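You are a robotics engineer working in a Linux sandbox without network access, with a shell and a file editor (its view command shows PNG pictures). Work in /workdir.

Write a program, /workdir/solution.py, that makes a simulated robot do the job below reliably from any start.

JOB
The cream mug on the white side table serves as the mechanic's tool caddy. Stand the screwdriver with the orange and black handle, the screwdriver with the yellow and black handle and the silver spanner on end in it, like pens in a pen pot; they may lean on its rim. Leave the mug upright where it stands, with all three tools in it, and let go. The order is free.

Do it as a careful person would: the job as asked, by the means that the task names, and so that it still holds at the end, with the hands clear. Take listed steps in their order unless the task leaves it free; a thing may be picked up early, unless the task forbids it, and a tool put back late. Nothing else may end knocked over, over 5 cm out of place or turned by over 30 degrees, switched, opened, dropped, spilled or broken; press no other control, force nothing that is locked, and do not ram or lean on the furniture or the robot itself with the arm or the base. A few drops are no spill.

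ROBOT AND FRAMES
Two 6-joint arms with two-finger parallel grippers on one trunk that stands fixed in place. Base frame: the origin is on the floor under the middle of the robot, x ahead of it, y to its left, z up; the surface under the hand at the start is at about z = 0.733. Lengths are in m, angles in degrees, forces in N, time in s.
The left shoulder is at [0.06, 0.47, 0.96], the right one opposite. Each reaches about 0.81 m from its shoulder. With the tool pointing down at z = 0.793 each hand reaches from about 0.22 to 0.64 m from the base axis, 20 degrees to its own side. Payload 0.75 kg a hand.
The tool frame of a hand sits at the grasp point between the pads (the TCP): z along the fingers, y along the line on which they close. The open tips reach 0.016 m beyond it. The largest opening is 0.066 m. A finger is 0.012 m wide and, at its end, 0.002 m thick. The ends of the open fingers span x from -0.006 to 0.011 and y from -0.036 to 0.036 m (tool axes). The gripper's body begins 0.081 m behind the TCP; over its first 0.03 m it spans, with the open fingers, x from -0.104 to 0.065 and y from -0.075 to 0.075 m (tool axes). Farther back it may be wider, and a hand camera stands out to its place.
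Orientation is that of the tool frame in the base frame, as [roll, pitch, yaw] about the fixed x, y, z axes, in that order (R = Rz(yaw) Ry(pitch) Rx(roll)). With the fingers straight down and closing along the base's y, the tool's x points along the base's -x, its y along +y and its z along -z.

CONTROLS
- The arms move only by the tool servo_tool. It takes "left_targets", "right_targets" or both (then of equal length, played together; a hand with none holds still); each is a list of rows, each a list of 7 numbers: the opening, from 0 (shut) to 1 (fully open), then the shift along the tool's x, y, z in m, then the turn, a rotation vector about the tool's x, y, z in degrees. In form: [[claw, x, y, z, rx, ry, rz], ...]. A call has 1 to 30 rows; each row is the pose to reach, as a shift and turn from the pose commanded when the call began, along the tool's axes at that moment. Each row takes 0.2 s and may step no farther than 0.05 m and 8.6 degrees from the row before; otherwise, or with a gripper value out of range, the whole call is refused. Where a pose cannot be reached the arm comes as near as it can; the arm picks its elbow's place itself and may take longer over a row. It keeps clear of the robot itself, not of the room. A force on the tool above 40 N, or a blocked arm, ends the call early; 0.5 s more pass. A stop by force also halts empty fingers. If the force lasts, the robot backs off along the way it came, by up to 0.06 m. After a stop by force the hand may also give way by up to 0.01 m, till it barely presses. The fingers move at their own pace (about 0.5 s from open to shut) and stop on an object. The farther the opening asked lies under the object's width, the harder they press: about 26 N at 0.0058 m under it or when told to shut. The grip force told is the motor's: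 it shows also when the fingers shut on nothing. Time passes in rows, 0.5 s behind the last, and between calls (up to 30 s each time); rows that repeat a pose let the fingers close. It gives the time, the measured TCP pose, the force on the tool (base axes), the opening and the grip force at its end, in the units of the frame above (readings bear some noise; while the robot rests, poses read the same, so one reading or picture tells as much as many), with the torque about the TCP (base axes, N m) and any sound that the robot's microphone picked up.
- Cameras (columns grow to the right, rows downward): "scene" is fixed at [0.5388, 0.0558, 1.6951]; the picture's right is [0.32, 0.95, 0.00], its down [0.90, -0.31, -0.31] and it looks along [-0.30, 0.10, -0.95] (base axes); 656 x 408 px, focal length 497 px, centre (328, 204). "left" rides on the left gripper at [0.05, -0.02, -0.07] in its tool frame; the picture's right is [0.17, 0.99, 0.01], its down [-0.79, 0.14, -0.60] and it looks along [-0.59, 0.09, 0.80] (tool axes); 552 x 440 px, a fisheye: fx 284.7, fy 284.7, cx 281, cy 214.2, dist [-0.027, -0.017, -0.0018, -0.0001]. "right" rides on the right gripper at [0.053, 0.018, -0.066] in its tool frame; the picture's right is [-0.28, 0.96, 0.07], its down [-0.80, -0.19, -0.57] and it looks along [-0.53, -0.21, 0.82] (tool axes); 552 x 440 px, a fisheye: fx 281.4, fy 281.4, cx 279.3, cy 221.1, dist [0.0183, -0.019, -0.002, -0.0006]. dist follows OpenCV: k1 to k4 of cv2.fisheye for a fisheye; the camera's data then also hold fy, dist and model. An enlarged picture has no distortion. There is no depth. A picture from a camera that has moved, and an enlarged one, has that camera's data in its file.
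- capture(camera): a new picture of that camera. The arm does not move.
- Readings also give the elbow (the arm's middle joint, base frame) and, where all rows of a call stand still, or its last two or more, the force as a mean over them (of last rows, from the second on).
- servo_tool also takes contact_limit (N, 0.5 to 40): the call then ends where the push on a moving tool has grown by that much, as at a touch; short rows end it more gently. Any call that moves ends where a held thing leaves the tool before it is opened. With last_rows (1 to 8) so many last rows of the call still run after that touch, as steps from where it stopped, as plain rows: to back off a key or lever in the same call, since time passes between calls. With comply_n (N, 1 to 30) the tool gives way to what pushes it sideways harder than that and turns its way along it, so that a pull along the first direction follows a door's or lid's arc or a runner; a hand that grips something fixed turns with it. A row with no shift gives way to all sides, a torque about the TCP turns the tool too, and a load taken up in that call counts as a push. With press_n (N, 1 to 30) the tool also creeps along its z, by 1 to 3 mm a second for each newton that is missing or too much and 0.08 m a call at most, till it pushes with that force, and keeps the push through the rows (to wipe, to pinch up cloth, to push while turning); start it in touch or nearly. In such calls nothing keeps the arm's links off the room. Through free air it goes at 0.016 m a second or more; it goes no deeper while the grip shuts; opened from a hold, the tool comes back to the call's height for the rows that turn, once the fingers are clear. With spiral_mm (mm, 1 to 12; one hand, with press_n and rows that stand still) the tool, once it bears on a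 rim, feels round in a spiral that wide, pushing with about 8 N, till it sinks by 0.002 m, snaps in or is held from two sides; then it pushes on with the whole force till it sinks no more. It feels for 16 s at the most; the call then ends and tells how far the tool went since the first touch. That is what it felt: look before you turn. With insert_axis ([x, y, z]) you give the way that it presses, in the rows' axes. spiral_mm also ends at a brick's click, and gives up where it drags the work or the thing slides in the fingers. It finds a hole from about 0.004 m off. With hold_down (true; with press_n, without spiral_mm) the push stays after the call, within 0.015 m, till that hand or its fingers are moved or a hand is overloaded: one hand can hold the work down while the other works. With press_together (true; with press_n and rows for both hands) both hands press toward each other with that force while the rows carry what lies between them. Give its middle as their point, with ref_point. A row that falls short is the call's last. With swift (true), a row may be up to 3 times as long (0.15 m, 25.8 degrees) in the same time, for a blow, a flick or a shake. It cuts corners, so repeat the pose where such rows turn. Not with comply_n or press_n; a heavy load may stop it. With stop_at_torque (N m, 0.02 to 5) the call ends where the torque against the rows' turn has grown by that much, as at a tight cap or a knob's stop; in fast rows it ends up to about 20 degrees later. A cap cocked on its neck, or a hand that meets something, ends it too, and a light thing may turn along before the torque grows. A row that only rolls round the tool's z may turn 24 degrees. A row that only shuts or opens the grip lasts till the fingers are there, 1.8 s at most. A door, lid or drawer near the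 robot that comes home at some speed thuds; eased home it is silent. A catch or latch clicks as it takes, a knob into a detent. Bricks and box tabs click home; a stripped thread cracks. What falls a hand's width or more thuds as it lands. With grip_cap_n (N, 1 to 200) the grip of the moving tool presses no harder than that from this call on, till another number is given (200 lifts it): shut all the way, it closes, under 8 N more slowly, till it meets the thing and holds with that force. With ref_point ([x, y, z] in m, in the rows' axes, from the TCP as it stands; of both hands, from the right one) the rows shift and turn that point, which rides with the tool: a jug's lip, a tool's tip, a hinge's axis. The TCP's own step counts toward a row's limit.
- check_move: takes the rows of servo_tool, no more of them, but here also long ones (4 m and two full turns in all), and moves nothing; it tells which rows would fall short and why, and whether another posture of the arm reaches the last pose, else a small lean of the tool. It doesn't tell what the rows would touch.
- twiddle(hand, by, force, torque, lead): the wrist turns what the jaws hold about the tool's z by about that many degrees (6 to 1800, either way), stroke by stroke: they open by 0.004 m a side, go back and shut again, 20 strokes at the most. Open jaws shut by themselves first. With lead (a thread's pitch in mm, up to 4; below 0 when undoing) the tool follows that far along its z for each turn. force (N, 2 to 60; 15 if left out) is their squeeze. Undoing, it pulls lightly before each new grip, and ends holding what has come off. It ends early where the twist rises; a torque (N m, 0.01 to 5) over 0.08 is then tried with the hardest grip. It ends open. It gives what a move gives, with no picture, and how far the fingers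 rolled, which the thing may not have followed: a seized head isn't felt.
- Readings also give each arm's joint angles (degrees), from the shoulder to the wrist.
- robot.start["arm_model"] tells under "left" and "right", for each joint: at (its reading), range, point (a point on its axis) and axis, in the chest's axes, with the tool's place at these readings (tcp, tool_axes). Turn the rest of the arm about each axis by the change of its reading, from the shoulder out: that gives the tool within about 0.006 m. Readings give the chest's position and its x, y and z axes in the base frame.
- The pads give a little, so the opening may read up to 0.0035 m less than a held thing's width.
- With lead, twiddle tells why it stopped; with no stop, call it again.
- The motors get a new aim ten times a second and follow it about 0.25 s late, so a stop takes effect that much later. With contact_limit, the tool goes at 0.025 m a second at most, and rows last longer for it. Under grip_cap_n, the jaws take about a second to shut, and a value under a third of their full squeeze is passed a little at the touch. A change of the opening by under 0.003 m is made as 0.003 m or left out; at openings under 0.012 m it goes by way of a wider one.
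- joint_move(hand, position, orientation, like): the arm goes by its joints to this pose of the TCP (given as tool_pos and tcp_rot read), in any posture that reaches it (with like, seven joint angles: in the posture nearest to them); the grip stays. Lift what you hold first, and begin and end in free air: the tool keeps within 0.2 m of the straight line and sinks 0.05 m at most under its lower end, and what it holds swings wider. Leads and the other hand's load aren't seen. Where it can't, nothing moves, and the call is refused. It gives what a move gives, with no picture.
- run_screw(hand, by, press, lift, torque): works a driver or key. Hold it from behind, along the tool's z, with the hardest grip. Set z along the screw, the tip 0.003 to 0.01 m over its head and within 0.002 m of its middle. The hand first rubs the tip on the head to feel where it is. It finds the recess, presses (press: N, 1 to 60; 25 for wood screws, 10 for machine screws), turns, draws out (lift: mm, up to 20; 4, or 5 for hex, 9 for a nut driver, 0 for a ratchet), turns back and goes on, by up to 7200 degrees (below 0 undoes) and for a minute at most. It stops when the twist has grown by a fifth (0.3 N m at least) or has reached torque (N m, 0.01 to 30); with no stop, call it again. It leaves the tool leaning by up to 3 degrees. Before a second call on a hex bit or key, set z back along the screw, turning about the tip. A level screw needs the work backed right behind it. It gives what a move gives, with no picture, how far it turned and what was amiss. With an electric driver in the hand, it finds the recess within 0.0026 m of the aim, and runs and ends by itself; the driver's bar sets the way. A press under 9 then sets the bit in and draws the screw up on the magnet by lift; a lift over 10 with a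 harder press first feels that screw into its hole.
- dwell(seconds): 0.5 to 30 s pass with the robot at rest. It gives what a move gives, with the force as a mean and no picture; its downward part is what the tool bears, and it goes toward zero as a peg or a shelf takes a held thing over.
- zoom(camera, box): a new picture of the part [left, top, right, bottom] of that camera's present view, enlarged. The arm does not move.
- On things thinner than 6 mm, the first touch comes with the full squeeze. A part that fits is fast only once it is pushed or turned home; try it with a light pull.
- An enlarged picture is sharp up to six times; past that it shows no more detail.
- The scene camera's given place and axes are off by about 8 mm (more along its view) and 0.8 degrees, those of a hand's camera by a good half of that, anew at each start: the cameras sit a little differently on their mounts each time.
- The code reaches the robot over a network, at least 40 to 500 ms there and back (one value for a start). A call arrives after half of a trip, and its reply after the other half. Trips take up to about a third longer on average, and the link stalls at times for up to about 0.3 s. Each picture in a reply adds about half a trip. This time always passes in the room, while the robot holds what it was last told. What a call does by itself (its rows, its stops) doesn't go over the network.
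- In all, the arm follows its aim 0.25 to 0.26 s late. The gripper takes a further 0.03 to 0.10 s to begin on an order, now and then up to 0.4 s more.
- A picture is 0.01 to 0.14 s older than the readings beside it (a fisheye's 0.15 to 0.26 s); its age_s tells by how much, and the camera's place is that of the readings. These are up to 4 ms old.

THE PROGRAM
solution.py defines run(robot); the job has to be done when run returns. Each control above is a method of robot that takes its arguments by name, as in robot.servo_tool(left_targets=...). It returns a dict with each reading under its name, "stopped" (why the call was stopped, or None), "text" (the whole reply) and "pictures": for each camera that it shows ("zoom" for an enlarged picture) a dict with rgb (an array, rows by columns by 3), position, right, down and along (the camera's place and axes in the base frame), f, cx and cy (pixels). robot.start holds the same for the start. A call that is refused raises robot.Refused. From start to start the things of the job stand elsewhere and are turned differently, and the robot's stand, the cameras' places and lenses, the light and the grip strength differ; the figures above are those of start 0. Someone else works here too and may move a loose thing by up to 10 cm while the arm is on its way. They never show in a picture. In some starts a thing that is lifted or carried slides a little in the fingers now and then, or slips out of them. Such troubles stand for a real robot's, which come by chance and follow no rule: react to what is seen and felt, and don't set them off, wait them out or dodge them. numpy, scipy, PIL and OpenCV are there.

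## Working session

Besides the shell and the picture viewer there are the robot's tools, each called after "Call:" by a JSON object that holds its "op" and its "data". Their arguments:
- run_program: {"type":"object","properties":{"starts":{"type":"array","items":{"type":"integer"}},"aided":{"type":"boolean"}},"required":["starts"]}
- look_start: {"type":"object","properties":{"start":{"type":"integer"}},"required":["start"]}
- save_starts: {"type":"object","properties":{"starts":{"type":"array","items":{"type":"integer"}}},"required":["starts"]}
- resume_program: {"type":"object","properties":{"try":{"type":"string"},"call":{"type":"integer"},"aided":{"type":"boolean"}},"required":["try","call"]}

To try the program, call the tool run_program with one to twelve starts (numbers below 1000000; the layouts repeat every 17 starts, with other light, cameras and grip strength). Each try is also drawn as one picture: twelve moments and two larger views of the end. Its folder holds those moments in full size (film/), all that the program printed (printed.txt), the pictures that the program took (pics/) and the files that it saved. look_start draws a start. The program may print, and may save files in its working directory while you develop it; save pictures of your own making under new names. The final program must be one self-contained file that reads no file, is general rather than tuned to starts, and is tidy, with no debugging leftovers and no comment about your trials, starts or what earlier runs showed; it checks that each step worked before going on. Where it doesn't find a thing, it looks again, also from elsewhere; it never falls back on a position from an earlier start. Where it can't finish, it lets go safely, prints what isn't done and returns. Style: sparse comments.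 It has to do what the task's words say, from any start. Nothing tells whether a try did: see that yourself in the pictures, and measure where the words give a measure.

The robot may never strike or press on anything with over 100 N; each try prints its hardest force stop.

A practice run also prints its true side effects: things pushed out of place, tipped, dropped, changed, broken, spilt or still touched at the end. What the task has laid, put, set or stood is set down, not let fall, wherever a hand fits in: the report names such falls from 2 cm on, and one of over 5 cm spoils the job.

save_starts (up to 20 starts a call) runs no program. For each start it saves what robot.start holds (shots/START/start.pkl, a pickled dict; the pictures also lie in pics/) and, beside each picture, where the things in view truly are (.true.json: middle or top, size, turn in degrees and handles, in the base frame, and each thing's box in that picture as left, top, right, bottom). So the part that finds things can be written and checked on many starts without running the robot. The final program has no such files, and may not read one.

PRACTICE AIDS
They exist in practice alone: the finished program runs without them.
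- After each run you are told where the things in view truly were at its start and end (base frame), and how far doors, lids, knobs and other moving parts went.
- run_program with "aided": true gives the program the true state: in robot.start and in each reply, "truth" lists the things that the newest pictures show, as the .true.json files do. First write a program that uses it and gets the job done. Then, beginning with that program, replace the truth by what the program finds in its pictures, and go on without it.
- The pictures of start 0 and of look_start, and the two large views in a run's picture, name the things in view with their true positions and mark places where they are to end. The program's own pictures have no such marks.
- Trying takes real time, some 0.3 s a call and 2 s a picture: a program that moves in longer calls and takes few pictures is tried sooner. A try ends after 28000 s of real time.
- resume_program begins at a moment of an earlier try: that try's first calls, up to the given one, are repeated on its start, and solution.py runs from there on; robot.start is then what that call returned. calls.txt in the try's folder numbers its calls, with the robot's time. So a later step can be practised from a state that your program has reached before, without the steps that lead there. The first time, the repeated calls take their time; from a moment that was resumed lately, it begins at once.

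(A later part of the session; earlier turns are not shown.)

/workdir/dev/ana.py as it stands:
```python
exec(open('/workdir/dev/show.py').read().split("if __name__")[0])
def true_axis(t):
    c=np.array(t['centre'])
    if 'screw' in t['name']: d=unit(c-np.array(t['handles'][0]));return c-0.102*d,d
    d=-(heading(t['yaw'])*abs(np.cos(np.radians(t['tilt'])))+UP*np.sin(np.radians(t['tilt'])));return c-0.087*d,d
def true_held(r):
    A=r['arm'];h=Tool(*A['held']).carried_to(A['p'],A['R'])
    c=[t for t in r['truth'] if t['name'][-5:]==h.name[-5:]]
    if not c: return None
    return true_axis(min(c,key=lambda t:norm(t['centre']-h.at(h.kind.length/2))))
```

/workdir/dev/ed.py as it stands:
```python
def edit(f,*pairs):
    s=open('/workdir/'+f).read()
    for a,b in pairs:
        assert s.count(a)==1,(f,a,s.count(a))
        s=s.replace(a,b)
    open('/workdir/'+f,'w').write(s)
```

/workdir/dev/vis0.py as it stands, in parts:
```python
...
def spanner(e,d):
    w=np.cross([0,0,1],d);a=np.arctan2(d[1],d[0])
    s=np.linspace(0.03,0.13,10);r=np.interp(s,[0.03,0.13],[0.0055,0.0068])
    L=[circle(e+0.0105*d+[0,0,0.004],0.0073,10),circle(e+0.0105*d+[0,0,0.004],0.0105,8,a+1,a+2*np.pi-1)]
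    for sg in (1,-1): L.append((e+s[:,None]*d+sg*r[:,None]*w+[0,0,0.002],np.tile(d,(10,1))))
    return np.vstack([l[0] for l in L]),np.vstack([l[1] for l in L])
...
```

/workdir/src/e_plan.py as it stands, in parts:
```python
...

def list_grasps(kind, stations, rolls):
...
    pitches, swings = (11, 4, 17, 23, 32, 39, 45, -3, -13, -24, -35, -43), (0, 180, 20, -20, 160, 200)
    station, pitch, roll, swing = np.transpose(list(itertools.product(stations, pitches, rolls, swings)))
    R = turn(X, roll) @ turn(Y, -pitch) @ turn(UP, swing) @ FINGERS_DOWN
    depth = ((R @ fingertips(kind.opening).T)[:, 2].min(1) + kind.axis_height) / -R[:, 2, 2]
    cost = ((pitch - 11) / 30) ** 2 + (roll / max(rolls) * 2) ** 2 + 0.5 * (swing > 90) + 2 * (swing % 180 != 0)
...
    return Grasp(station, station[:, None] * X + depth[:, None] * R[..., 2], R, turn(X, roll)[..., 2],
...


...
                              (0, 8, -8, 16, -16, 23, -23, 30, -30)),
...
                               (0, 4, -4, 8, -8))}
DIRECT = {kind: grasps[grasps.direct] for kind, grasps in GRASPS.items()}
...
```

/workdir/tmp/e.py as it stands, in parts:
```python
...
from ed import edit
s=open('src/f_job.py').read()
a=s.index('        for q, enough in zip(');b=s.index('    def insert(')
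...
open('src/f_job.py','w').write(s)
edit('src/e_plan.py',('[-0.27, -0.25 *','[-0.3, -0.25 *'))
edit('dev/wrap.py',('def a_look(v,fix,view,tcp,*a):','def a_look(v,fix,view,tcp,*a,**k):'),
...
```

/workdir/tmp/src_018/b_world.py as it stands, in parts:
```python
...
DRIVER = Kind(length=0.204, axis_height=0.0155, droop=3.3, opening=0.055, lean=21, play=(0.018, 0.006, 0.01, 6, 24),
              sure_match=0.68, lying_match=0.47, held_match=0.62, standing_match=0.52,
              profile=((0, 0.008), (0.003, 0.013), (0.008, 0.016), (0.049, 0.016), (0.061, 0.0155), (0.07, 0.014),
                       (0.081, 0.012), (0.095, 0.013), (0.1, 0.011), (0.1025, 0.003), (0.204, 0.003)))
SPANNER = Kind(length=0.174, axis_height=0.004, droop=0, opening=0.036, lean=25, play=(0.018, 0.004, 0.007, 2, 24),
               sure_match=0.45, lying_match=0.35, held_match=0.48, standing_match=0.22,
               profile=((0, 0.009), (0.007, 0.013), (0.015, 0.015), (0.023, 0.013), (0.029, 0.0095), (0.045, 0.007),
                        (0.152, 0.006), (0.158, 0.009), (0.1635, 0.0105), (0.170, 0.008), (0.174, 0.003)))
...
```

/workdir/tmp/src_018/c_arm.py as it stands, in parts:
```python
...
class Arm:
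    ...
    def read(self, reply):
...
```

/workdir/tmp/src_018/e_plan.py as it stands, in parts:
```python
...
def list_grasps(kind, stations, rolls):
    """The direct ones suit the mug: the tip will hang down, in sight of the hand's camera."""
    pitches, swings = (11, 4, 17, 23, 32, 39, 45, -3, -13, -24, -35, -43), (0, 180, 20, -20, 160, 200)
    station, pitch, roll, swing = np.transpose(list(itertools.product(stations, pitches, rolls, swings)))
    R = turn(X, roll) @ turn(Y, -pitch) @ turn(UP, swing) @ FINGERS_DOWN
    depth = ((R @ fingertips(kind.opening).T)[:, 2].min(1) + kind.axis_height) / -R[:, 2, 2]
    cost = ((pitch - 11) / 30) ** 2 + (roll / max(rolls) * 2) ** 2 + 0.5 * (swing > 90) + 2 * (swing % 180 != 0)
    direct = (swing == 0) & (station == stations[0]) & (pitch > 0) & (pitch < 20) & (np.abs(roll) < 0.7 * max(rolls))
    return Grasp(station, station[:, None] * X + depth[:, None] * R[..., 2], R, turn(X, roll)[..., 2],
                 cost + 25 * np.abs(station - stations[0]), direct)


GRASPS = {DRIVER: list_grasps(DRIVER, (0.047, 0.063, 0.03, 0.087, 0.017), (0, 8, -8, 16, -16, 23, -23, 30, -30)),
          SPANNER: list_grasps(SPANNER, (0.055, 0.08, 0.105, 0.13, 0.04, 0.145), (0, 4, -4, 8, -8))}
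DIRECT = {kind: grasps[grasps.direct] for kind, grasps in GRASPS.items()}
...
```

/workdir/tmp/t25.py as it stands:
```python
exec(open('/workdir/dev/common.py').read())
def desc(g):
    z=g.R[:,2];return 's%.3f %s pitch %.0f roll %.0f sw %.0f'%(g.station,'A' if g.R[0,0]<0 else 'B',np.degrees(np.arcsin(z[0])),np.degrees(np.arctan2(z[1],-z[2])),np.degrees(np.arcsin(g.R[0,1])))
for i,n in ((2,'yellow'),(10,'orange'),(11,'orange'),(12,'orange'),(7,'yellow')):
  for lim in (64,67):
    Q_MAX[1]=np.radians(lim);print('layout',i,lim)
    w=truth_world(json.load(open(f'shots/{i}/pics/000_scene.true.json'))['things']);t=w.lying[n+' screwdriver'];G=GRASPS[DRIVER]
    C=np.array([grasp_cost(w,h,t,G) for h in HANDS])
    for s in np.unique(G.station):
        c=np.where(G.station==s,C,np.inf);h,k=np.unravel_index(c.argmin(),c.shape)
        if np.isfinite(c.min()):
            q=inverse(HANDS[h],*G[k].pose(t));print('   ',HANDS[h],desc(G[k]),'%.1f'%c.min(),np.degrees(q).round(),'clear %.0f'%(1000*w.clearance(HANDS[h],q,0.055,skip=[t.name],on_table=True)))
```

```bash
cd /workdir && python - <<'P'
exec(open('dev/ed.py').read())
edit('src/e_plan.py',
('''def list_grasps(kind, stations, rolls):
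    """The direct ones suit the mug: the tip will hang down, in sight of the hand's camera."""''',
'''def list_grasps(kind, stations, rolls):
    """stations maps places along the tool to their cost. Direct grasps let the tip hang down in the camera's sight."""'''),
('''    direct = (swing == 0) & (station == stations[0]) & (pitch > 0) & (pitch < 20) & (np.abs(roll) < 0.7 * max(rolls))
''','''    awkward = np.array([stations[s] for s in station])
    direct = (swing == 0) & (awkward == 0) & (pitch > 0) & (pitch < 20) & (np.abs(roll) < 0.7 * max(rolls))
'''),
('''                 cost + 25 * np.abs(station - stations[0]), direct)''','''                 cost + awkward, direct)'''),
('''GRASPS = {DRIVER: list_grasps(DRIVER, (0.047, 0.063, 0.03, 0.087, 0.017), (0, 8, -8, 16, -16, 23, -23, 30, -30)),
          SPANNER: list_grasps(SPANNER, (0.055, 0.08, 0.105, 0.13, 0.04, 0.145), (0, 4, -4, 8, -8))}''',
'''GRASPS = {DRIVER: list_grasps(DRIVER, {0.017: 1, 0.03: 0.4, 0.047: 0, 0.063: 0.4, 0.087: 2},
                              (0, 8, -8, 16, -16, 23, -23, 30, -30)),
          SPANNER: list_grasps(SPANNER, {0.04: 0.4, 0.055: 0, 0.08: 0.6, 0.105: 1.2, 0.13: 1.9, 0.145: 2.2},
                               (0, 4, -4, 8, -8))}'''))
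P
dev/build.sh dev && python tmp/t25.py
```

```text
1450 lines
layout 2 64
    left s0.017 B pitch -24 roll -8 sw -0 4.6 [-56.  38. 103. -28.  58. 159.] clear 14
    left s0.030 B pitch -24 roll 0 sw -0 2.5 [-58.  42.  96. -21.  64. 149.] clear 24
    left s0.047 A pitch -24 roll -8 sw 0 1.8 [-54.  41.  97. -27.  61. -21.] clear 26
    left s0.063 A pitch -13 roll -8 sw 0 1.6 [-55.  37. 102. -22.  50. -25.] clear 23
    left s0.087 A pitch -3 roll 0 sw 0 2.2 [-59.  38.  99.  -6.  47. -41.] clear 28
layout 2 67
    left s0.017 B pitch -24 roll -8 sw -0 4.6 [-56.  38. 103. -28.  58. 159.] clear 14
    left s0.030 B pitch -24 roll 0 sw -0 2.5 [-58.  42.  96. -21.  64. 149.] clear 24
    left s0.047 A pitch -24 roll -8 sw 0 1.8 [-54.  41.  97. -27.  61. -21.] clear 26
    left s0.063 A pitch -13 roll -8 sw 0 1.6 [-55.  37. 102. -22.  50. -25.] clear 23
    left s0.087 A pitch -3 roll 0 sw 0 2.2 [-59.  38.  99.  -6.  47. -41.] clear 28
layout 10 64
    left s0.017 A pitch -35 roll 16 sw 0 6.6 [-40.  64.  54.  -5.  21. 162.] clear 25
    left s0.030 B pitch -35 roll 8 sw -0 5.0 [-43.  62.  57.  15.  23. -34.] clear 32
    left s0.047 A pitch -24 roll 8 sw 0 3.6 [-42.  64.  49.   3.  39. 158.] clear 49
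    left s0.063 A pitch -24 roll 8 sw 0 3.1 [-43.  60.  57.   4.  35. 156.] clear 48
    left s0.087 A pitch -24 roll 8 sw 0 4.0 [-44.  56.  67.   5.  29. 154.] clear 47
layout 10 67
    left s0.017 B pitch -35 roll 8 sw -0 5.6 [-43.  65.  50.  13.  27. -31.] clear 32
    left s0.030 B pitch -35 roll 8 sw -0 4.4 [-43.  62.  57.  15.  23. -34.] clear 32
    left s0.047 A pitch -24 roll 8 sw 0 2.9 [-42.  64.  49.   3.  39. 158.] clear 49
    left s0.063 A pitch -24 roll 8 sw 0 2.6 [-43.  60.  57.   4.  35. 156.] clear 48
    left s0.087 A pitch -24 roll 0 sw 0 3.6 [-46.  58.  62.  18.  36. 145.] clear 44
layout 11 64
    left s0.017 A pitch 23 roll 16 sw 0 3.2 [-42.  60.  55. -11.  42.  65.] clear 44
    left s0.030 A pitch 32 roll 16 sw 0 2.9 [-40.  60.  58. -26.  37.  79.] clear 42
    right s0.047 A pitch -24 roll 8 sw 0 3.0 [ 41.  62.  53.  19.  41. 123.] clear 44
    right s0.063 A pitch -24 roll 8 sw 0 2.9 [ 40.  59.  59.  21.  39. 120.] clear 39
    right s0.087 A pitch -13 roll 8 sw 0 3.8 [ 41.  59.  55.   7.  48. 132.] clear 37
layout 11 67
    left s0.017 A pitch 23 roll 16 sw 0 2.7 [-42.  60.  55. -11.  42.  65.] clear 44
    left s0.030 A pitch 32 roll 16 sw 0 2.5 [-40.  60.  58. -26.  37.  79.] clear 42
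    right s0.047 A pitch -24 roll 8 sw 0 2.4 [ 41.  62.  53.  19.  41. 123.] clear 44
    right s0.063 A pitch -24 roll 8 sw 0 2.4 [ 40.  59.  59.  21.  39. 120.] clear 39
    right s0.087 A pitch -13 roll 8 sw 0 3.3 [ 41.  59.  55.   7.  48. 132.] clear 37
layout 12 64
    right s0.030 B pitch -43 roll -23 sw -14 10.4 [ 46.  64.  56. -58.  23. 123.] clear 27
    right s0.047 B pitch -35 roll -23 sw -0 6.8 [ 45.  63.  55. -33.  23.  78.] clear 38
    right s0.063 A pitch -24 roll -23 sw 0 5.9 [  43.   63.   50.   -6.   31. -128.] clear 48
    right s0.087 A pitch -24 roll -16 sw 0 6.2 [  46.   63.   50.  -15.   38. -120.] clear 42
layout 12 67
    right s0.017 A pitch -35 roll -30 sw 0 9.4 [  41.   66.   50.  -20.   18. -113.] clear 25
    right s0.030 B pitch -35 roll -23 sw -0 7.2 [ 43.  66.  49. -28.  26.  72.] clear 39
    right s0.047 A pitch -24 roll -23 sw 0 5.6 [  42.   67.   43.   -4.   35. -130.] clear 49
    right s0.063 A pitch -24 roll -23 sw 0 5.2 [  43.   63.   50.   -6.   31. -128.] clear 48
    right s0.087 A pitch -24 roll -16 sw 0 5.5 [  46.   63.   50.  -15.   38. -120.] clear 42
layout 7 64
    left s0.017 A pitch 4 roll 23 sw 0 5.2 [ -60.   44.   87.  -19.   65. -131.] clear 12
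    left s0.030 A pitch 4 roll 23 sw 0 4.3 [ -59.   42.   90.  -19.   64. -130.] clear 14
    left s0.047 A pitch 4 roll 23 sw 0 3.5 [ -58.   41.   94.  -19.   62. -128.] clear 16
    left s0.063 A pitch 4 roll 23 sw 0 3.6 [ -57.   39.   98.  -19.   61. -126.] clear 18
    left s0.087 A pitch 4 roll 23 sw 0 4.9 [ -55.   37.  103.  -19.   58. -124.] clear 21
layout 7 67
    left s0.017 A pitch 4 roll 23 sw 0 5.2 [ -60.   44.   87.  -19.   65. -131.] clear 12
    left s0.030 A pitch 4 roll 23 sw 0 4.3 [ -59.   42.   90.  -19.   64. -130.] clear 14
    left s0.047 A pitch 4 roll 23 sw 0 3.5 [ -58.   41.   94.  -19.   62. -128.] clear 16
    left s0.063 A pitch 4 roll 23 sw 0 3.6 [ -57.   39.   98.  -19.   61. -126.] clear 18
    left s0.087 A pitch 4 roll 23 sw 0 4.9 [ -55.   37.  103.  -19.   58. -124.] clear 21
```

Call:
{"op": "run_program", "data": {"starts": [403,605,606,607,614,622,623,624,639,641,658,602]}}

```text
start 403: the program ran to its end; ended at 316 s after 162 calls; force stops 0; side effects: none; picture: runs/023_start403/film.png
truly, at the start (base frame, m): cross screwdriver middle [0.288, 0.026, 0.75], turned 113.0 degrees; rod pot top [0.492, 0.148, 0.742], turned -100.0 degrees; cross screwdriver middle [0.537, -0.01, 0.75], turned 179.0 degrees; spanner middle [0.504, 0.251, 0.738], turned -14.0 degrees; mug middle [0.489, 0.13, 0.782], turned -100.0 degrees
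truly, at the end (base frame, m): cross screwdriver middle [0.481, 0.134, 0.832], turned 68.0 degrees; rod pot top [0.491, 0.148, 0.742], turned -101.0 degrees; cross screwdriver middle [0.475, 0.16, 0.832], turned -3.0 degrees; spanner middle [0.512, 0.145, 0.814], turned -2.0 degrees
Setback: stopped in row 4 (left hand): the held thing left the tool; the commanded pose is now the measured one
Setback: stopped in row 4 (right hand): the held thing left the tool; the commanded pose is now the measured one
All three tools stand in the mug.

start 605: the program ran to its end; ended at 295 s after 143 calls; force stops 0; side effects: none; picture: runs/023_start605/film.png
truly, at the start (base frame, m): cross screwdriver middle [0.297, 0.096, 0.742], turned -55.0 degrees; rod pot top [0.309, 0.283, 0.734], turned 180.0 degrees; cross screwdriver middle [0.509, 0.047, 0.742], turned 157.0 degrees; spanner middle [0.325, 0.439, 0.731], turned -12.0 degrees; mug middle [0.291, 0.284, 0.774], turned 180.0 degrees
truly, at the end (base frame, m): cross screwdriver middle [0.326, 0.289, 0.824], turned -161.0 degrees; rod pot top [0.309, 0.283, 0.734], turned 180.0 degrees; cross screwdriver middle [0.302, 0.267, 0.824], turned 74.0 degrees; spanner middle [0.319, 0.302, 0.807], turned 72.0 degrees
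Setback: stopped in row 5 (left hand): the held thing left the tool; the commanded pose is now the measured one
All three tools stand in the mug.

start 606: the program ran to its end; ended at 241 s after 130 calls; force stops 0; side effects: none; picture: runs/023_start606/film.png
truly, at the start (base frame, m): cross screwdriver middle [0.417, -0.072, 0.745], turned 82.0 degrees; rod pot top [0.423, 0.27, 0.737], turned 144.0 degrees; cross screwdriver middle [0.517, -0.065, 0.745], turned -96.0 degrees; spanner middle [0.591, 0.462, 0.734], turned 175.0 degrees; mug middle [0.408, 0.28, 0.777], turned 144.0 degrees
truly, at the end (base frame, m): cross screwdriver middle [0.434, 0.253, 0.825], turned 145.0 degrees; rod pot top [0.423, 0.27, 0.737], turned 144.0 degrees; cross screwdriver middle [0.416, 0.293, 0.827], turned -26.0 degrees; spanner middle [0.419, 0.248, 0.81], turned -110.0 degrees
All three tools stand in the mug.

start 607: the program ran to its end; ended at 346 s after 172 calls; force stops 0; side effects: none; picture: runs/023_start607/film.png
truly, at the start (base frame, m): cross screwdriver middle [0.288, 0.026, 0.75], turned 113.0 degrees; rod pot top [0.492, 0.148, 0.742], turned -100.0 degrees; cross screwdriver middle [0.537, -0.01, 0.75], turned 179.0 degrees; spanner middle [0.504, 0.251, 0.738], turned -14.0 degrees; mug middle [0.489, 0.13, 0.782], turned -100.0 degrees
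truly, at the end (base frame, m): cross screwdriver middle [0.508, 0.14, 0.832], turned 148.0 degrees; cross screwdriver middle [0.481, 0.182, 0.832], turned -77.0 degrees; spanner middle [0.479, 0.131, 0.815], turned -141.0 degrees
Setback: the spanner is not where it was
Setback: stopped in row 5 (left hand): the held thing left the tool; the commanded pose is now the measured one
Setback: stopped in row 5 (left hand): the held thing left the tool; the commanded pose is now the measured one
All three tools stand in the mug.

start 614: the program ran to its end; ended at 299 s after 129 calls; force stops 0; side effects: none; picture: runs/023_start614/film.png
truly, at the start (base frame, m): cross screwdriver middle [0.277, 0.099, 0.741], turned -14.0 degrees; rod pot top [0.27, 0.273, 0.732], turned -141.0 degrees; cross screwdriver middle [0.52, 0.021, 0.741], turned 93.0 degrees; spanner middle [0.488, 0.36, 0.729], turned 23.0 degrees; mug middle [0.256, 0.261, 0.773], turned -141.0 degrees
truly, at the end (base frame, m): cross screwdriver middle [0.279, 0.257, 0.823], turned 110.0 degrees; rod pot top [0.271, 0.273, 0.732], turned -141.0 degrees; cross screwdriver middle [0.29, 0.295, 0.823], turned -179.0 degrees; spanner middle [0.252, 0.262, 0.805], turned -156.0 degrees
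All three tools stand in the mug.

start 622: the program ran to its end; ended at 260 s after 128 calls; force stops 0; side effects: none; picture: runs/023_start622/film.png
truly, at the start (base frame, m): cross screwdriver middle [0.297, 0.096, 0.742], turned -55.0 degrees; rod pot top [0.309, 0.283, 0.734], turned 180.0 degrees; cross screwdriver middle [0.509, 0.047, 0.742], turned 157.0 degrees; spanner middle [0.325, 0.439, 0.731], turned -12.0 degrees; mug middle [0.291, 0.284, 0.774], turned 180.0 degrees
truly, at the end (base frame, m): cross screwdriver middle [0.319, 0.268, 0.824], turned 110.0 degrees; cross screwdriver middle [0.321, 0.313, 0.823], turned -139.0 degrees; spanner middle [0.292, 0.271, 0.807], turned -158.0 degrees
All three tools stand in the mug.

start 623: the program ran to its end; ended at 268 s after 127 calls; force stops 0; side effects: none; picture: runs/023_start623/film.png
truly, at the start (base frame, m): cross screwdriver middle [0.417, -0.072, 0.745], turned 82.0 degrees; rod pot top [0.423, 0.27, 0.737], turned 144.0 degrees; cross screwdriver middle [0.517, -0.065, 0.745], turned -96.0 degrees; spanner middle [0.591, 0.462, 0.734], turned 175.0 degrees; mug middle [0.408, 0.28, 0.777], turned 144.0 degrees
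truly, at the end (base frame, m): cross screwdriver middle [0.438, 0.262, 0.827], turned 156.0 degrees; rod pot top [0.423, 0.27, 0.737], turned 144.0 degrees; cross screwdriver middle [0.41, 0.277, 0.831], turned 25.0 degrees; spanner middle [0.418, 0.249, 0.809], turned -109.0 degrees
All three tools stand in the mug.

start 624: the program ran to its end; ended at 289 s after 132 calls; force stops 0; side effects: none; picture: runs/023_start624/film.png
truly, at the start (base frame, m): cross screwdriver middle [0.288, 0.026, 0.75], turned 113.0 degrees; rod pot top [0.492, 0.148, 0.742], turned -100.0 degrees; cross screwdriver middle [0.537, -0.01, 0.75], turned 179.0 degrees; spanner middle [0.504, 0.251, 0.738], turned -14.0 degrees; mug middle [0.489, 0.13, 0.782], turned -100.0 degrees
truly, at the end (base frame, m): cross screwdriver middle [0.492, 0.13, 0.832], turned 90.0 degrees; rod pot top [0.492, 0.148, 0.742], turned -100.0 degrees; cross screwdriver middle [0.488, 0.164, 0.834], turned -119.0 degrees; spanner middle [0.514, 0.146, 0.815], turned 2.0 degrees
All three tools stand in the mug.

start 639: the program ran to its end; ended at 255 s after 138 calls; force stops 0; side effects: none; picture: runs/023_start639/film.png
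truly, at the start (base frame, m): cross screwdriver middle [0.297, 0.096, 0.742], turned -55.0 degrees; rod pot top [0.309, 0.283, 0.734], turned 180.0 degrees; cross screwdriver middle [0.509, 0.047, 0.742], turned 157.0 degrees; spanner middle [0.325, 0.439, 0.731], turned -12.0 degrees; mug middle [0.291, 0.284, 0.774], turned 180.0 degrees
truly, at the end (base frame, m): cross screwdriver middle [0.324, 0.27, 0.823], turned 108.0 degrees; rod pot top [0.31, 0.284, 0.734], turned 179.0 degrees; cross screwdriver middle [0.322, 0.316, 0.825], turned -115.0 degrees; spanner middle [0.29, 0.274, 0.807], turned -164.0 degrees
Setback: the spanner is not where it was
All three tools stand in the mug.

start 641: the program ran to its end; ended at 373 s after 158 calls; force stops 0; side effects: none; picture: runs/023_start641/film.png
truly, at the start (base frame, m): cross screwdriver middle [0.288, 0.026, 0.75], turned 113.0 degrees; rod pot top [0.492, 0.148, 0.742], turned -100.0 degrees; cross screwdriver middle [0.537, -0.01, 0.75], turned 179.0 degrees; spanner middle [0.504, 0.251, 0.738], turned -14.0 degrees; mug middle [0.489, 0.13, 0.782], turned -100.0 degrees
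truly, at the end (base frame, m): cross screwdriver middle [0.498, 0.165, 0.832], turned -115.0 degrees; rod pot top [0.491, 0.148, 0.742], turned -100.0 degrees; cross screwdriver middle [0.485, 0.128, 0.833], turned 115.0 degrees; spanner middle [0.512, 0.154, 0.815], turned 8.0 degrees
Setback: the spanner is not where it was
Setback: stopped in row 4 (left hand): the held thing left the tool; the commanded pose is now the measured one
All three tools stand in the mug.

start 658: the program ran to its end; ended at 250 s after 129 calls; force stops 0; side effects: none; picture: runs/023_start658/film.png
truly, at the start (base frame, m): cross screwdriver middle [0.288, 0.026, 0.75], turned 113.0 degrees; rod pot top [0.492, 0.148, 0.742], turned -100.0 degrees; cross screwdriver middle [0.537, -0.01, 0.75], turned 179.0 degrees; spanner middle [0.504, 0.251, 0.738], turned -14.0 degrees; mug middle [0.489, 0.13, 0.782], turned -100.0 degrees
truly, at the end (base frame, m): cross screwdriver middle [0.486, 0.131, 0.831], turned 74.0 degrees; rod pot top [0.491, 0.148, 0.742], turned -100.0 degrees; cross screwdriver middle [0.474, 0.164, 0.831], turned -1.0 degrees; spanner middle [0.513, 0.146, 0.814], turned 4.0 degrees
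All three tools stand in the mug.

start 602: the program ran to its end; ended at 207 s after 111 calls; force stops 0; side effects: none; picture: runs/023_start602/film.png
truly, at the start (base frame, m): cross screwdriver middle [0.225, 0.154, 0.742], turned 83.0 degrees; rod pot top [0.427, 0.211, 0.734], turned -57.0 degrees; cross screwdriver middle [0.518, -0.014, 0.742], turned -50.0 degrees; spanner middle [0.485, 0.348, 0.731], turned -130.0 degrees; mug middle [0.436, 0.196, 0.774], turned -57.0 degrees
truly, at the end (base frame, m): cross screwdriver middle [0.424, 0.229, 0.824], turned -86.0 degrees; rod pot top [0.426, 0.211, 0.734], turned -57.0 degrees; cross screwdriver middle [0.418, 0.189, 0.824], turned 116.0 degrees; spanner middle [0.445, 0.223, 0.807], turned 23.0 degrees
Setback: stopped in row 1 (left hand): the held thing left the tool; the commanded pose is now the measured one
All three tools stand in the mug.
```

```bash
cd /workdir && ls runs | sed 's/_start.*//' | uniq -c | tail -8; cat dev/ends.py; python dev/ends.py 023
```

```text
     12 012
     12 013
     12 014
      1 015
     12 016
      1 017
     12 018
     12 023
exec(open('/workdir/dev/ana.py').read())
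ims=[]
for d in sorted(glob.glob('/workdir/runs/%s_*'%sys.argv[1])):
    f=sorted(glob.glob(d+'/pics/*zoom*.png'))
    f=[x for x in f if json.load(open(x[:-3]+'json'))['position'][2]>1.35][-1]
    im=cv2.imread(f)[...,::-1];h,w=im.shape[:2]
    ims.append((d.split('start')[1],im[:,(w-h)//2:(w+h)//2].copy()))
montage(ims,4,'/workdir/tmp/a.png',w=400,h=400)
```

View /workdir/tmp/a.png

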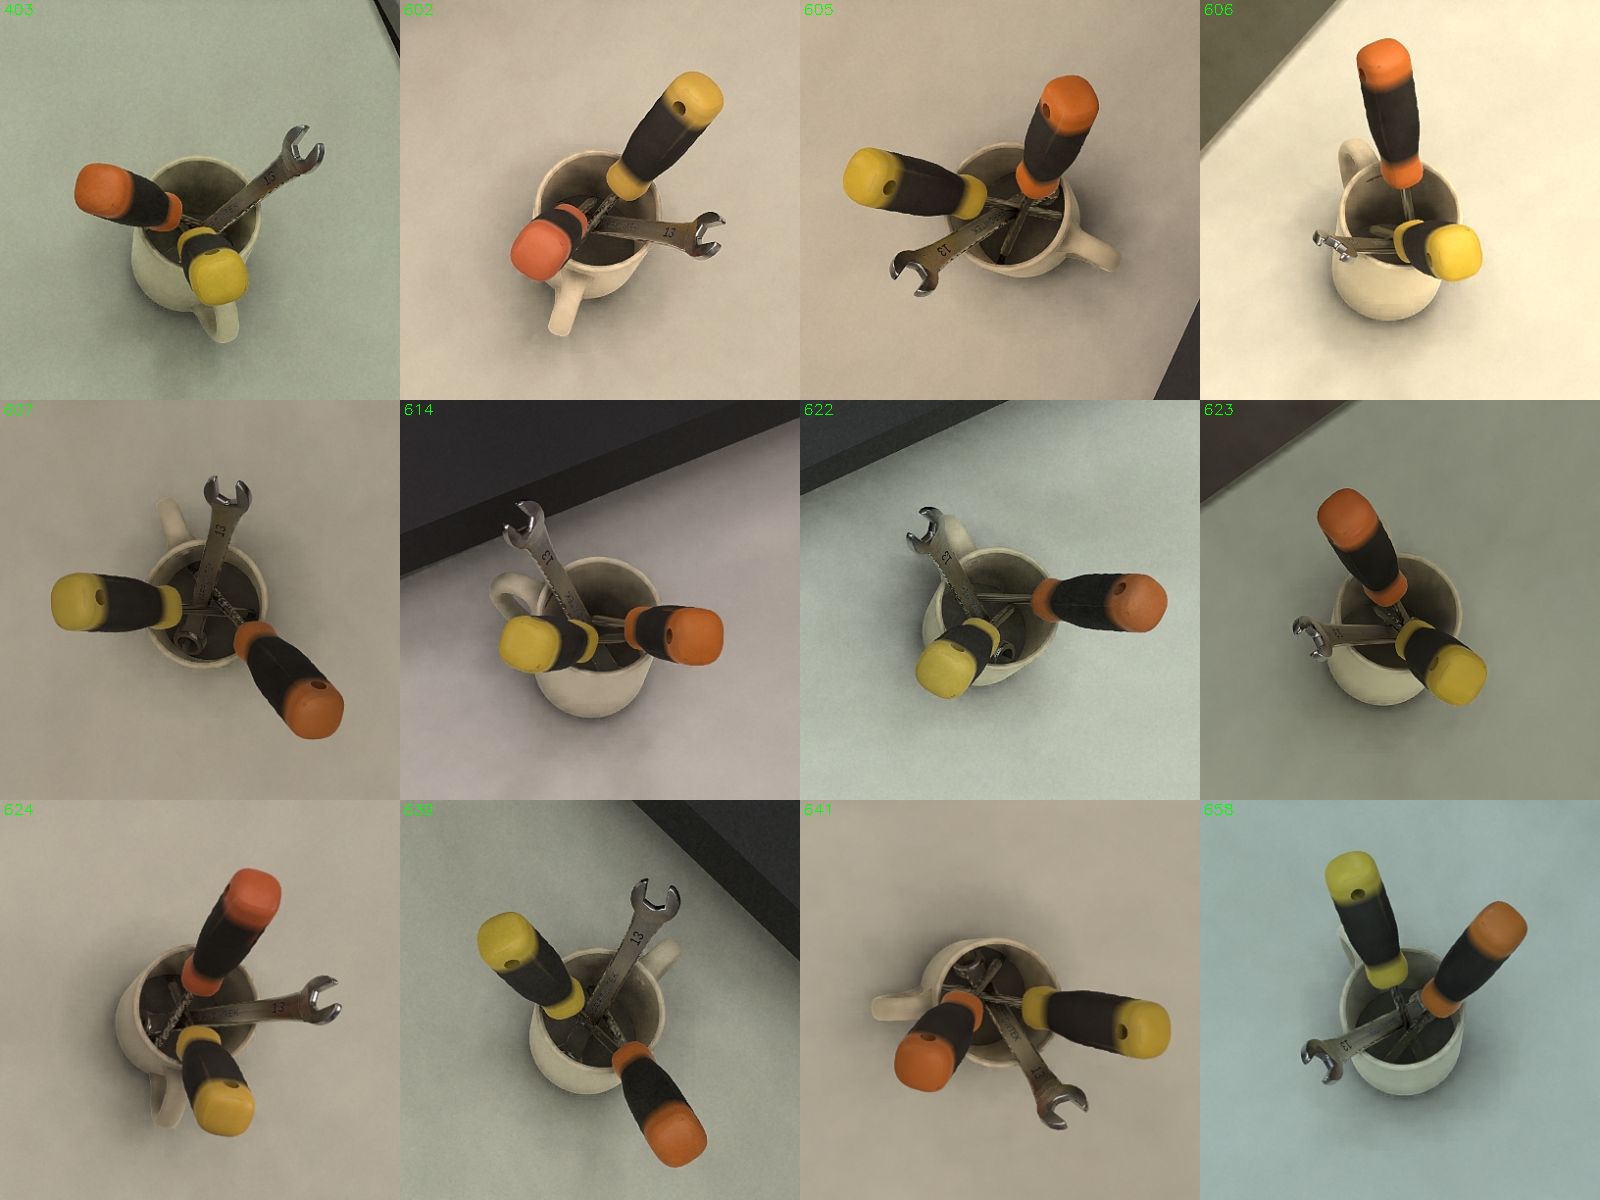

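```bash
cd /workdir && cp -r src tmp/src_023 && for s in 403 605 607 641 602 639; do echo == $s; grep -E "PICK|SETBACK|LAY|INSERT|lying span" runs/023_start$s/log.txt | cut -c1-150; done
```

```text
== 403
   6.8     lying spanne 0.63 [500.7 263.9 737. ] 165
   6.8 PICK left spanner s0.130 A pitch -13 roll 0 sw 0
  31.6 SETBACK stopped in row 4 (left hand): the held thing left the tool; the commanded pose is now the measured one pick
  42.5     lying spanne 0.66 [497.8 258.1 738.9] 166
  42.5 PICK left spanner s0.130 A pitch -13 roll 0 sw 0
  67.0 LAY left
  84.1     lying spanne 0.70 [466.9 283.6 738.6] -169
  84.1 PICK left spanner s0.055 A pitch 11 roll 0 sw 0
 105.5 INSERT left
 135.1     lying spanne 0.25 [275.3  35.2 739.5] 104
 135.1 PICK left yellow screwdriver s0.047 A pitch 4 roll 16 sw 0
 153.9 INSERT left
 182.8     lying spanne 0.23 [472.5 -10.5 738.6] -179
 182.8 PICK right orange screwdriver s0.063 A pitch -24 roll -23 sw 0
 207.1 LAY right
 209.4 SETBACK stopped in row 4 (right hand): the held thing left the tool; the commanded pose is now the measured one lay_down/travel
 216.4     lying spanne 0.28 [524.6  12.  738.6] 154
 216.4 PICK right orange screwdriver s0.087 A pitch -24 roll -30 sw 0
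 239.2 LAY right
 264.2     lying spanne 0.27 [354.8 -47.8 740. ] -116
 264.2 PICK left orange screwdriver s0.047 A pitch 11 roll 0 sw 0
 285.5 INSERT left
 315.7     lying spanne 0.19 [567.7 174.8 738.3] 18
== 605
   7.0     lying spanne 0.72 [319.6 441.4 737. ] 168
   7.0 PICK left spanner s0.055 B pitch 11 roll 0 sw -0
  28.1 LAY left
  44.2     lying spanne 0.66 [341.3 451.8 729.8] -149
  44.2 PICK left spanner s0.055 A pitch 11 roll 0 sw 0
  66.4 INSERT left
  98.3     lying spanne 0.23 [492.3  43.7 730.5] 146
  98.3 PICK left yellow screwdriver s0.047 A pitch 4 roll -8 sw 0
 119.1 INSERT left
 154.6     lying spanne 0.21 [490.6  41.2 730.4] 146
 154.6 PICK left orange screwdriver s0.063 A pitch -24 roll 8 sw 0
 181.2 LAY left
 201.3     lying spanne 0.25 [416.3 111.4 733.3] -131
 201.3 PICK left orange screwdriver s0.047 A pitch 11 roll 0 sw 0
 224.9 SETBACK stopped in row 5 (left hand): the held thing left the tool; the commanded pose is now the measured one pick
 234.5     lying spanne 0.23 [375.3  56.8 731.4] -137
 234.5 PICK left orange screwdriver s0.047 A pitch 4 roll 0 sw 0
 257.1 INSERT left
 294.1     lying spanne 0.18 [645.2 564.7 731.1] 89
== 607
   7.0     lying spanne 0.69 [495.7 262.  737. ] 165
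   7.0 PICK left spanner s0.130 A pitch -13 roll 0 sw 0
  22.6 SETBACK the spanner is not where it was pick
  33.1     lying spanne 0.71 [483.7 338.3 737. ] 166
  33.1 PICK left spanner s0.055 B pitch 11 roll 0 sw -0
  53.0 SETBACK stopped in row 5 (left hand): the held thing left the tool; the commanded pose is now the measured one pick
  60.0     lying spanne 0.69 [489.9 327.2 739.2] 166
  60.0 PICK left spanner s0.055 B pitch 11 roll 0 sw -0
  80.0 LAY left
  96.4     lying spanne 0.69 [395.1 228.  739.3] -109
  96.4 PICK left spanner s0.055 A pitch 17 roll 0 sw 0
 116.2 INSERT left
 150.2     lying spanne 0.29 [289.8  42.3 740.1] 122
 150.2 PICK left yellow screwdriver s0.047 A pitch 4 roll 16 sw 0
 172.5 SETBACK stopped in row 5 (left hand): the held thing left the tool; the commanded pose is now the measured one pick
 181.5     lying spanne 0.24 [294.   40.2 738.5] 118
 181.5 PICK left yellow screwdriver s0.047 A pitch 4 roll 8 sw 0
 202.4 INSERT left
 234.1     lying spanne 0.25 [472.9 -11.8 737.7] -180
 234.1 PICK right orange screwdriver s0.063 A pitch -24 roll -23 sw 0
 258.7 LAY right
 285.4     lying spanne 0.27 [304.7 -54.9 738.8] -118
 285.4 PICK left orange screwdriver s0.047 A pitch 4 roll 0 sw 0
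 307.1 INSERT left
 345.3     lying spanne 0.20 [208.7 515.2 737.8] 85
== 641
   7.7     lying spanne 0.66 [506.5 266.1 737. ] 166
   7.7 PICK left spanner s0.130 A pitch -13 roll 0 sw 0
  26.9 SETBACK the spanner is not where it was pick
  38.7     lying spanne 0.67 [593.9 293.1 737. ] 166
  38.7 PICK left spanner s0.055 B pitch -13 roll 0 sw -0
  64.5 LAY left
  81.1     lying spanne 0.69 [490.6 328.7 739. ] -169
  81.1 PICK left spanner s0.055 A pitch 11 roll 0 sw 0
 106.6 INSERT left
 109.7 SETBACK stopped in row 4 (left hand): the held thing left the tool; the commanded pose is now the measured one insert/travel
 116.6     lying spanne 0.70 [515.9 314.3 739.4] -169
 116.6 PICK left spanner s0.055 A pitch 4 roll 0 sw 0
 143.4 INSERT left
 179.9     lying spanne 0.27 [476.   -4.9 739.1] 178
 179.9 PICK left yellow screwdriver s0.047 A pitch 4 roll 16 sw 0
 204.7 INSERT left
 248.9     lying spanne 0.26 [474.8  -5.5 738.7] 179
 248.9 PICK right orange screwdriver s0.063 A pitch -24 roll -23 sw 0
 277.9 LAY right
 305.6     lying spanne 0.27 [304.5 -43.4 738.6] -119
 305.6 PICK left orange screwdriver s0.047 A pitch 11 roll 0 sw 0
 331.3 INSERT left
 371.8     lying spanne 0.16 [ 257.2 -398.   739. ] 174
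== 602
   7.1     lying spanne 0.63 [482.9 333.8 737. ] 50
   7.1 PICK left spanner s0.055 A pitch -13 roll 0 sw 0
  26.2 LAY left
  29.0 SETBACK stopped in row 1 (left hand): the held thing left the tool; the commanded pose is now the measured one lay_down
  35.3     lying spanne 0.70 [478.2 379.8 728.2] 83
  35.3 PICK left spanner s0.055 A pitch 11 roll 0 sw 0
  53.0 INSERT left
  89.3     lying spanne 0.25 [234.2 158.2 731.3] 89
  89.3 PICK left yellow screwdriver s0.047 A pitch 4 roll 16 sw 0
 110.7 INSERT left
 148.5     lying spanne 0.25 [168.7 278.4 728.3] -89
 148.5 PICK left orange screwdriver s0.047 A pitch 17 roll 0 sw 0
 170.8 INSERT left
 206.9     lying spanne 0.24 [170.4 350.1 731.1] -92
== 639
   7.4     lying spanne 0.70 [324.1 432.2 737. ] 168
   7.4 PICK left spanner s0.055 B pitch 11 roll 0 sw -0
  16.8 SETBACK the spanner is not where it was pick
  22.2     lying spanne 0.72 [342.9 344.1 737. ] 167
  22.2 PICK left spanner s0.055 B pitch 32 roll 0 sw -0
  40.9 LAY left
  55.0     lying spanne 0.64 [303.6 409.4 728.8] -150
  55.0 PICK left spanner s0.055 A pitch 11 roll 0 sw 0
  75.5 INSERT left
 106.0     lying spanne 0.27 [311.7  86.9 730.5] -62
 106.0 PICK left yellow screwdriver s0.047 A pitch 4 roll -8 sw 0
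 125.3 INSERT left
 154.8     lying spanne 0.26 [167.7 138.8 730.5] -89
 154.8 PICK left orange screwdriver s0.063 A pitch -24 roll 8 sw 0
 180.3 LAY left
 199.2     lying spanne 0.27 [165.2 116.8 733.2] -92
 199.2 PICK left orange screwdriver s0.047 A pitch 11 roll 0 sw 0
 219.8 INSERT left
 254.4     lying spanne 0.28 [163.6 138.8 731.2] -89
```

```bash
cd /workdir && dev/build.sh final && awk 'length>120{print FILENAME": "FNR": "length}' solution.py; python - <<'P'
import ast,re,collections
s=open('solution.py').read();t=ast.parse(s)
words=collections.Counter(re.findall(r'[A-Za-z_]\w*',s))
for n in ast.walk(t):
    if isinstance(n,(ast.FunctionDef,ast.ClassDef)) and words[n.name]<2: print('unused def',n.name)
    if isinstance(n,ast.Name) and isinstance(n.ctx,ast.Store) and words[n.id]<2: print('unused name',n.id)
    if isinstance(n,ast.Attribute) and isinstance(n.ctx,ast.Store) and words[n.attr]<2: print('unused attr',n.attr)
for f in ast.walk(t):
    if isinstance(f,ast.FunctionDef):
        st={n.id for n in ast.walk(f) if isinstance(n,ast.Name) and isinstance(n.ctx,ast.Store)}|{a.arg for a in f.args.args}
        ld={n.id for n in ast.walk(f) if isinstance(n,ast.Name) and isinstance(n.ctx,ast.Load)}
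        if st-ld-{'_','self'}: print(f.name,st-ld-{'_','self'})
P
grep -n "#" solution.py; grep -n "open(\|print(\|pickle\|truth" solution.py; sed -n 280,308p src/d_view.py
```

```text
1357 lines
15:# Tighter than the joints' range: no stretched elbow and no straight wrist.
26:# ---------------------------------------------------------------- geometry
107:# ---------------------------------------------------------------- the things
286:# ---------------------------------------------------------------- the arms
369:        # Close to the shoulder the joints' friction passes for more force.
438:# ---------------------------------------------------------------- pictures
790:        # The spanner is faint in the mug: it must also lean on the rim and cover it there.
884:# ---------------------------------------------------------------- plans
1025:        # A tip that lands on the spanner's flat slides down it and shoves the mug.
1078:# ---------------------------------------------------------------- the job
1169:        # To a hand's camera the edge of a finger can pass for the spanner.
1227:        # The pads have centred the tool and squared it up.
1335:            print("Setback:", trouble)
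1353:        print("Not done: not seen in the mug: " + ", ".join(left) if left else "All three tools stand in the mug.")
        means.append(guesses[values.argmax()])
        values[norm((guesses - means[-1]) / steps) < 4] = -1
    means = np.array(means)
    spread = np.tile(np.diag(steps), (rivals, 1, 1))
    for slack in np.repeat(slacks, 4):
        x = means[:, None] + rng.standard_normal((rivals, 100, spread.shape[1])) @ spread
        x += 0.04 * steps * rng.standard_normal(x.shape)
        best = np.take_along_axis(x, np.argsort(-match(x, slack))[:, :15, None], 1)
        spread = 1.2 * (best - means[:, None]) / np.sqrt(15)
        means = best.mean(1)
    values = match(means, slacks[-1])
    return means[values.argmax()], float(values.max())


def scatter(reach, count):
    return np.random.default_rng(0).uniform(-1, 1, (count, len(reach))) * reach


def camera_error(view, p, R):
    """How far a hand's camera is from its given place, in the tool's axes, judged by the open fingers."""
    def match(x, slack):
        return view.edge_at(p + (FINGERS[0] - x[..., None, :]) @ R.T, FINGERS[1] @ R.T, slack, signed=True).mean(-1)

    return search(match, scatter(np.full(3, 0.018), 3000), [0.002] * 3, [0.002, 0.001, 0.0005])


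def find_mug(view, table):
    def match(x, slack):
        return rim_marks(view, x, slack).mean(-1) - (20 * (x[..., 2] - table)) ** 2
```

```bash
cd /workdir && python - <<'P'
exec(open('dev/ed.py').read())
edit('src/e_plan.py',("# A tip that lands on the spanner's flat slides down it and shoves the mug.","# Keep the tip off the spanner's flat, which would steer it into the mug's wall."))
edit('src/f_job.py',("# To a hand's camera the edge of a finger can pass for the spanner.","# Only the scene camera, with no fingers in its view, may discover the spanner in the mug."))
P
dev/build.sh final && awk 'length>120{print FILENAME": "FNR": "length}' solution.py; md5sum solution.py; tail -5 solution.py
```

```text
1357 lines
754966468b85170ba229a09629f8d231  solution.py
        print("Not done: not seen in the mug: " + ", ".join(left) if left else "All three tools stand in the mug.")


def run(robot):
    Job(robot).work()
```

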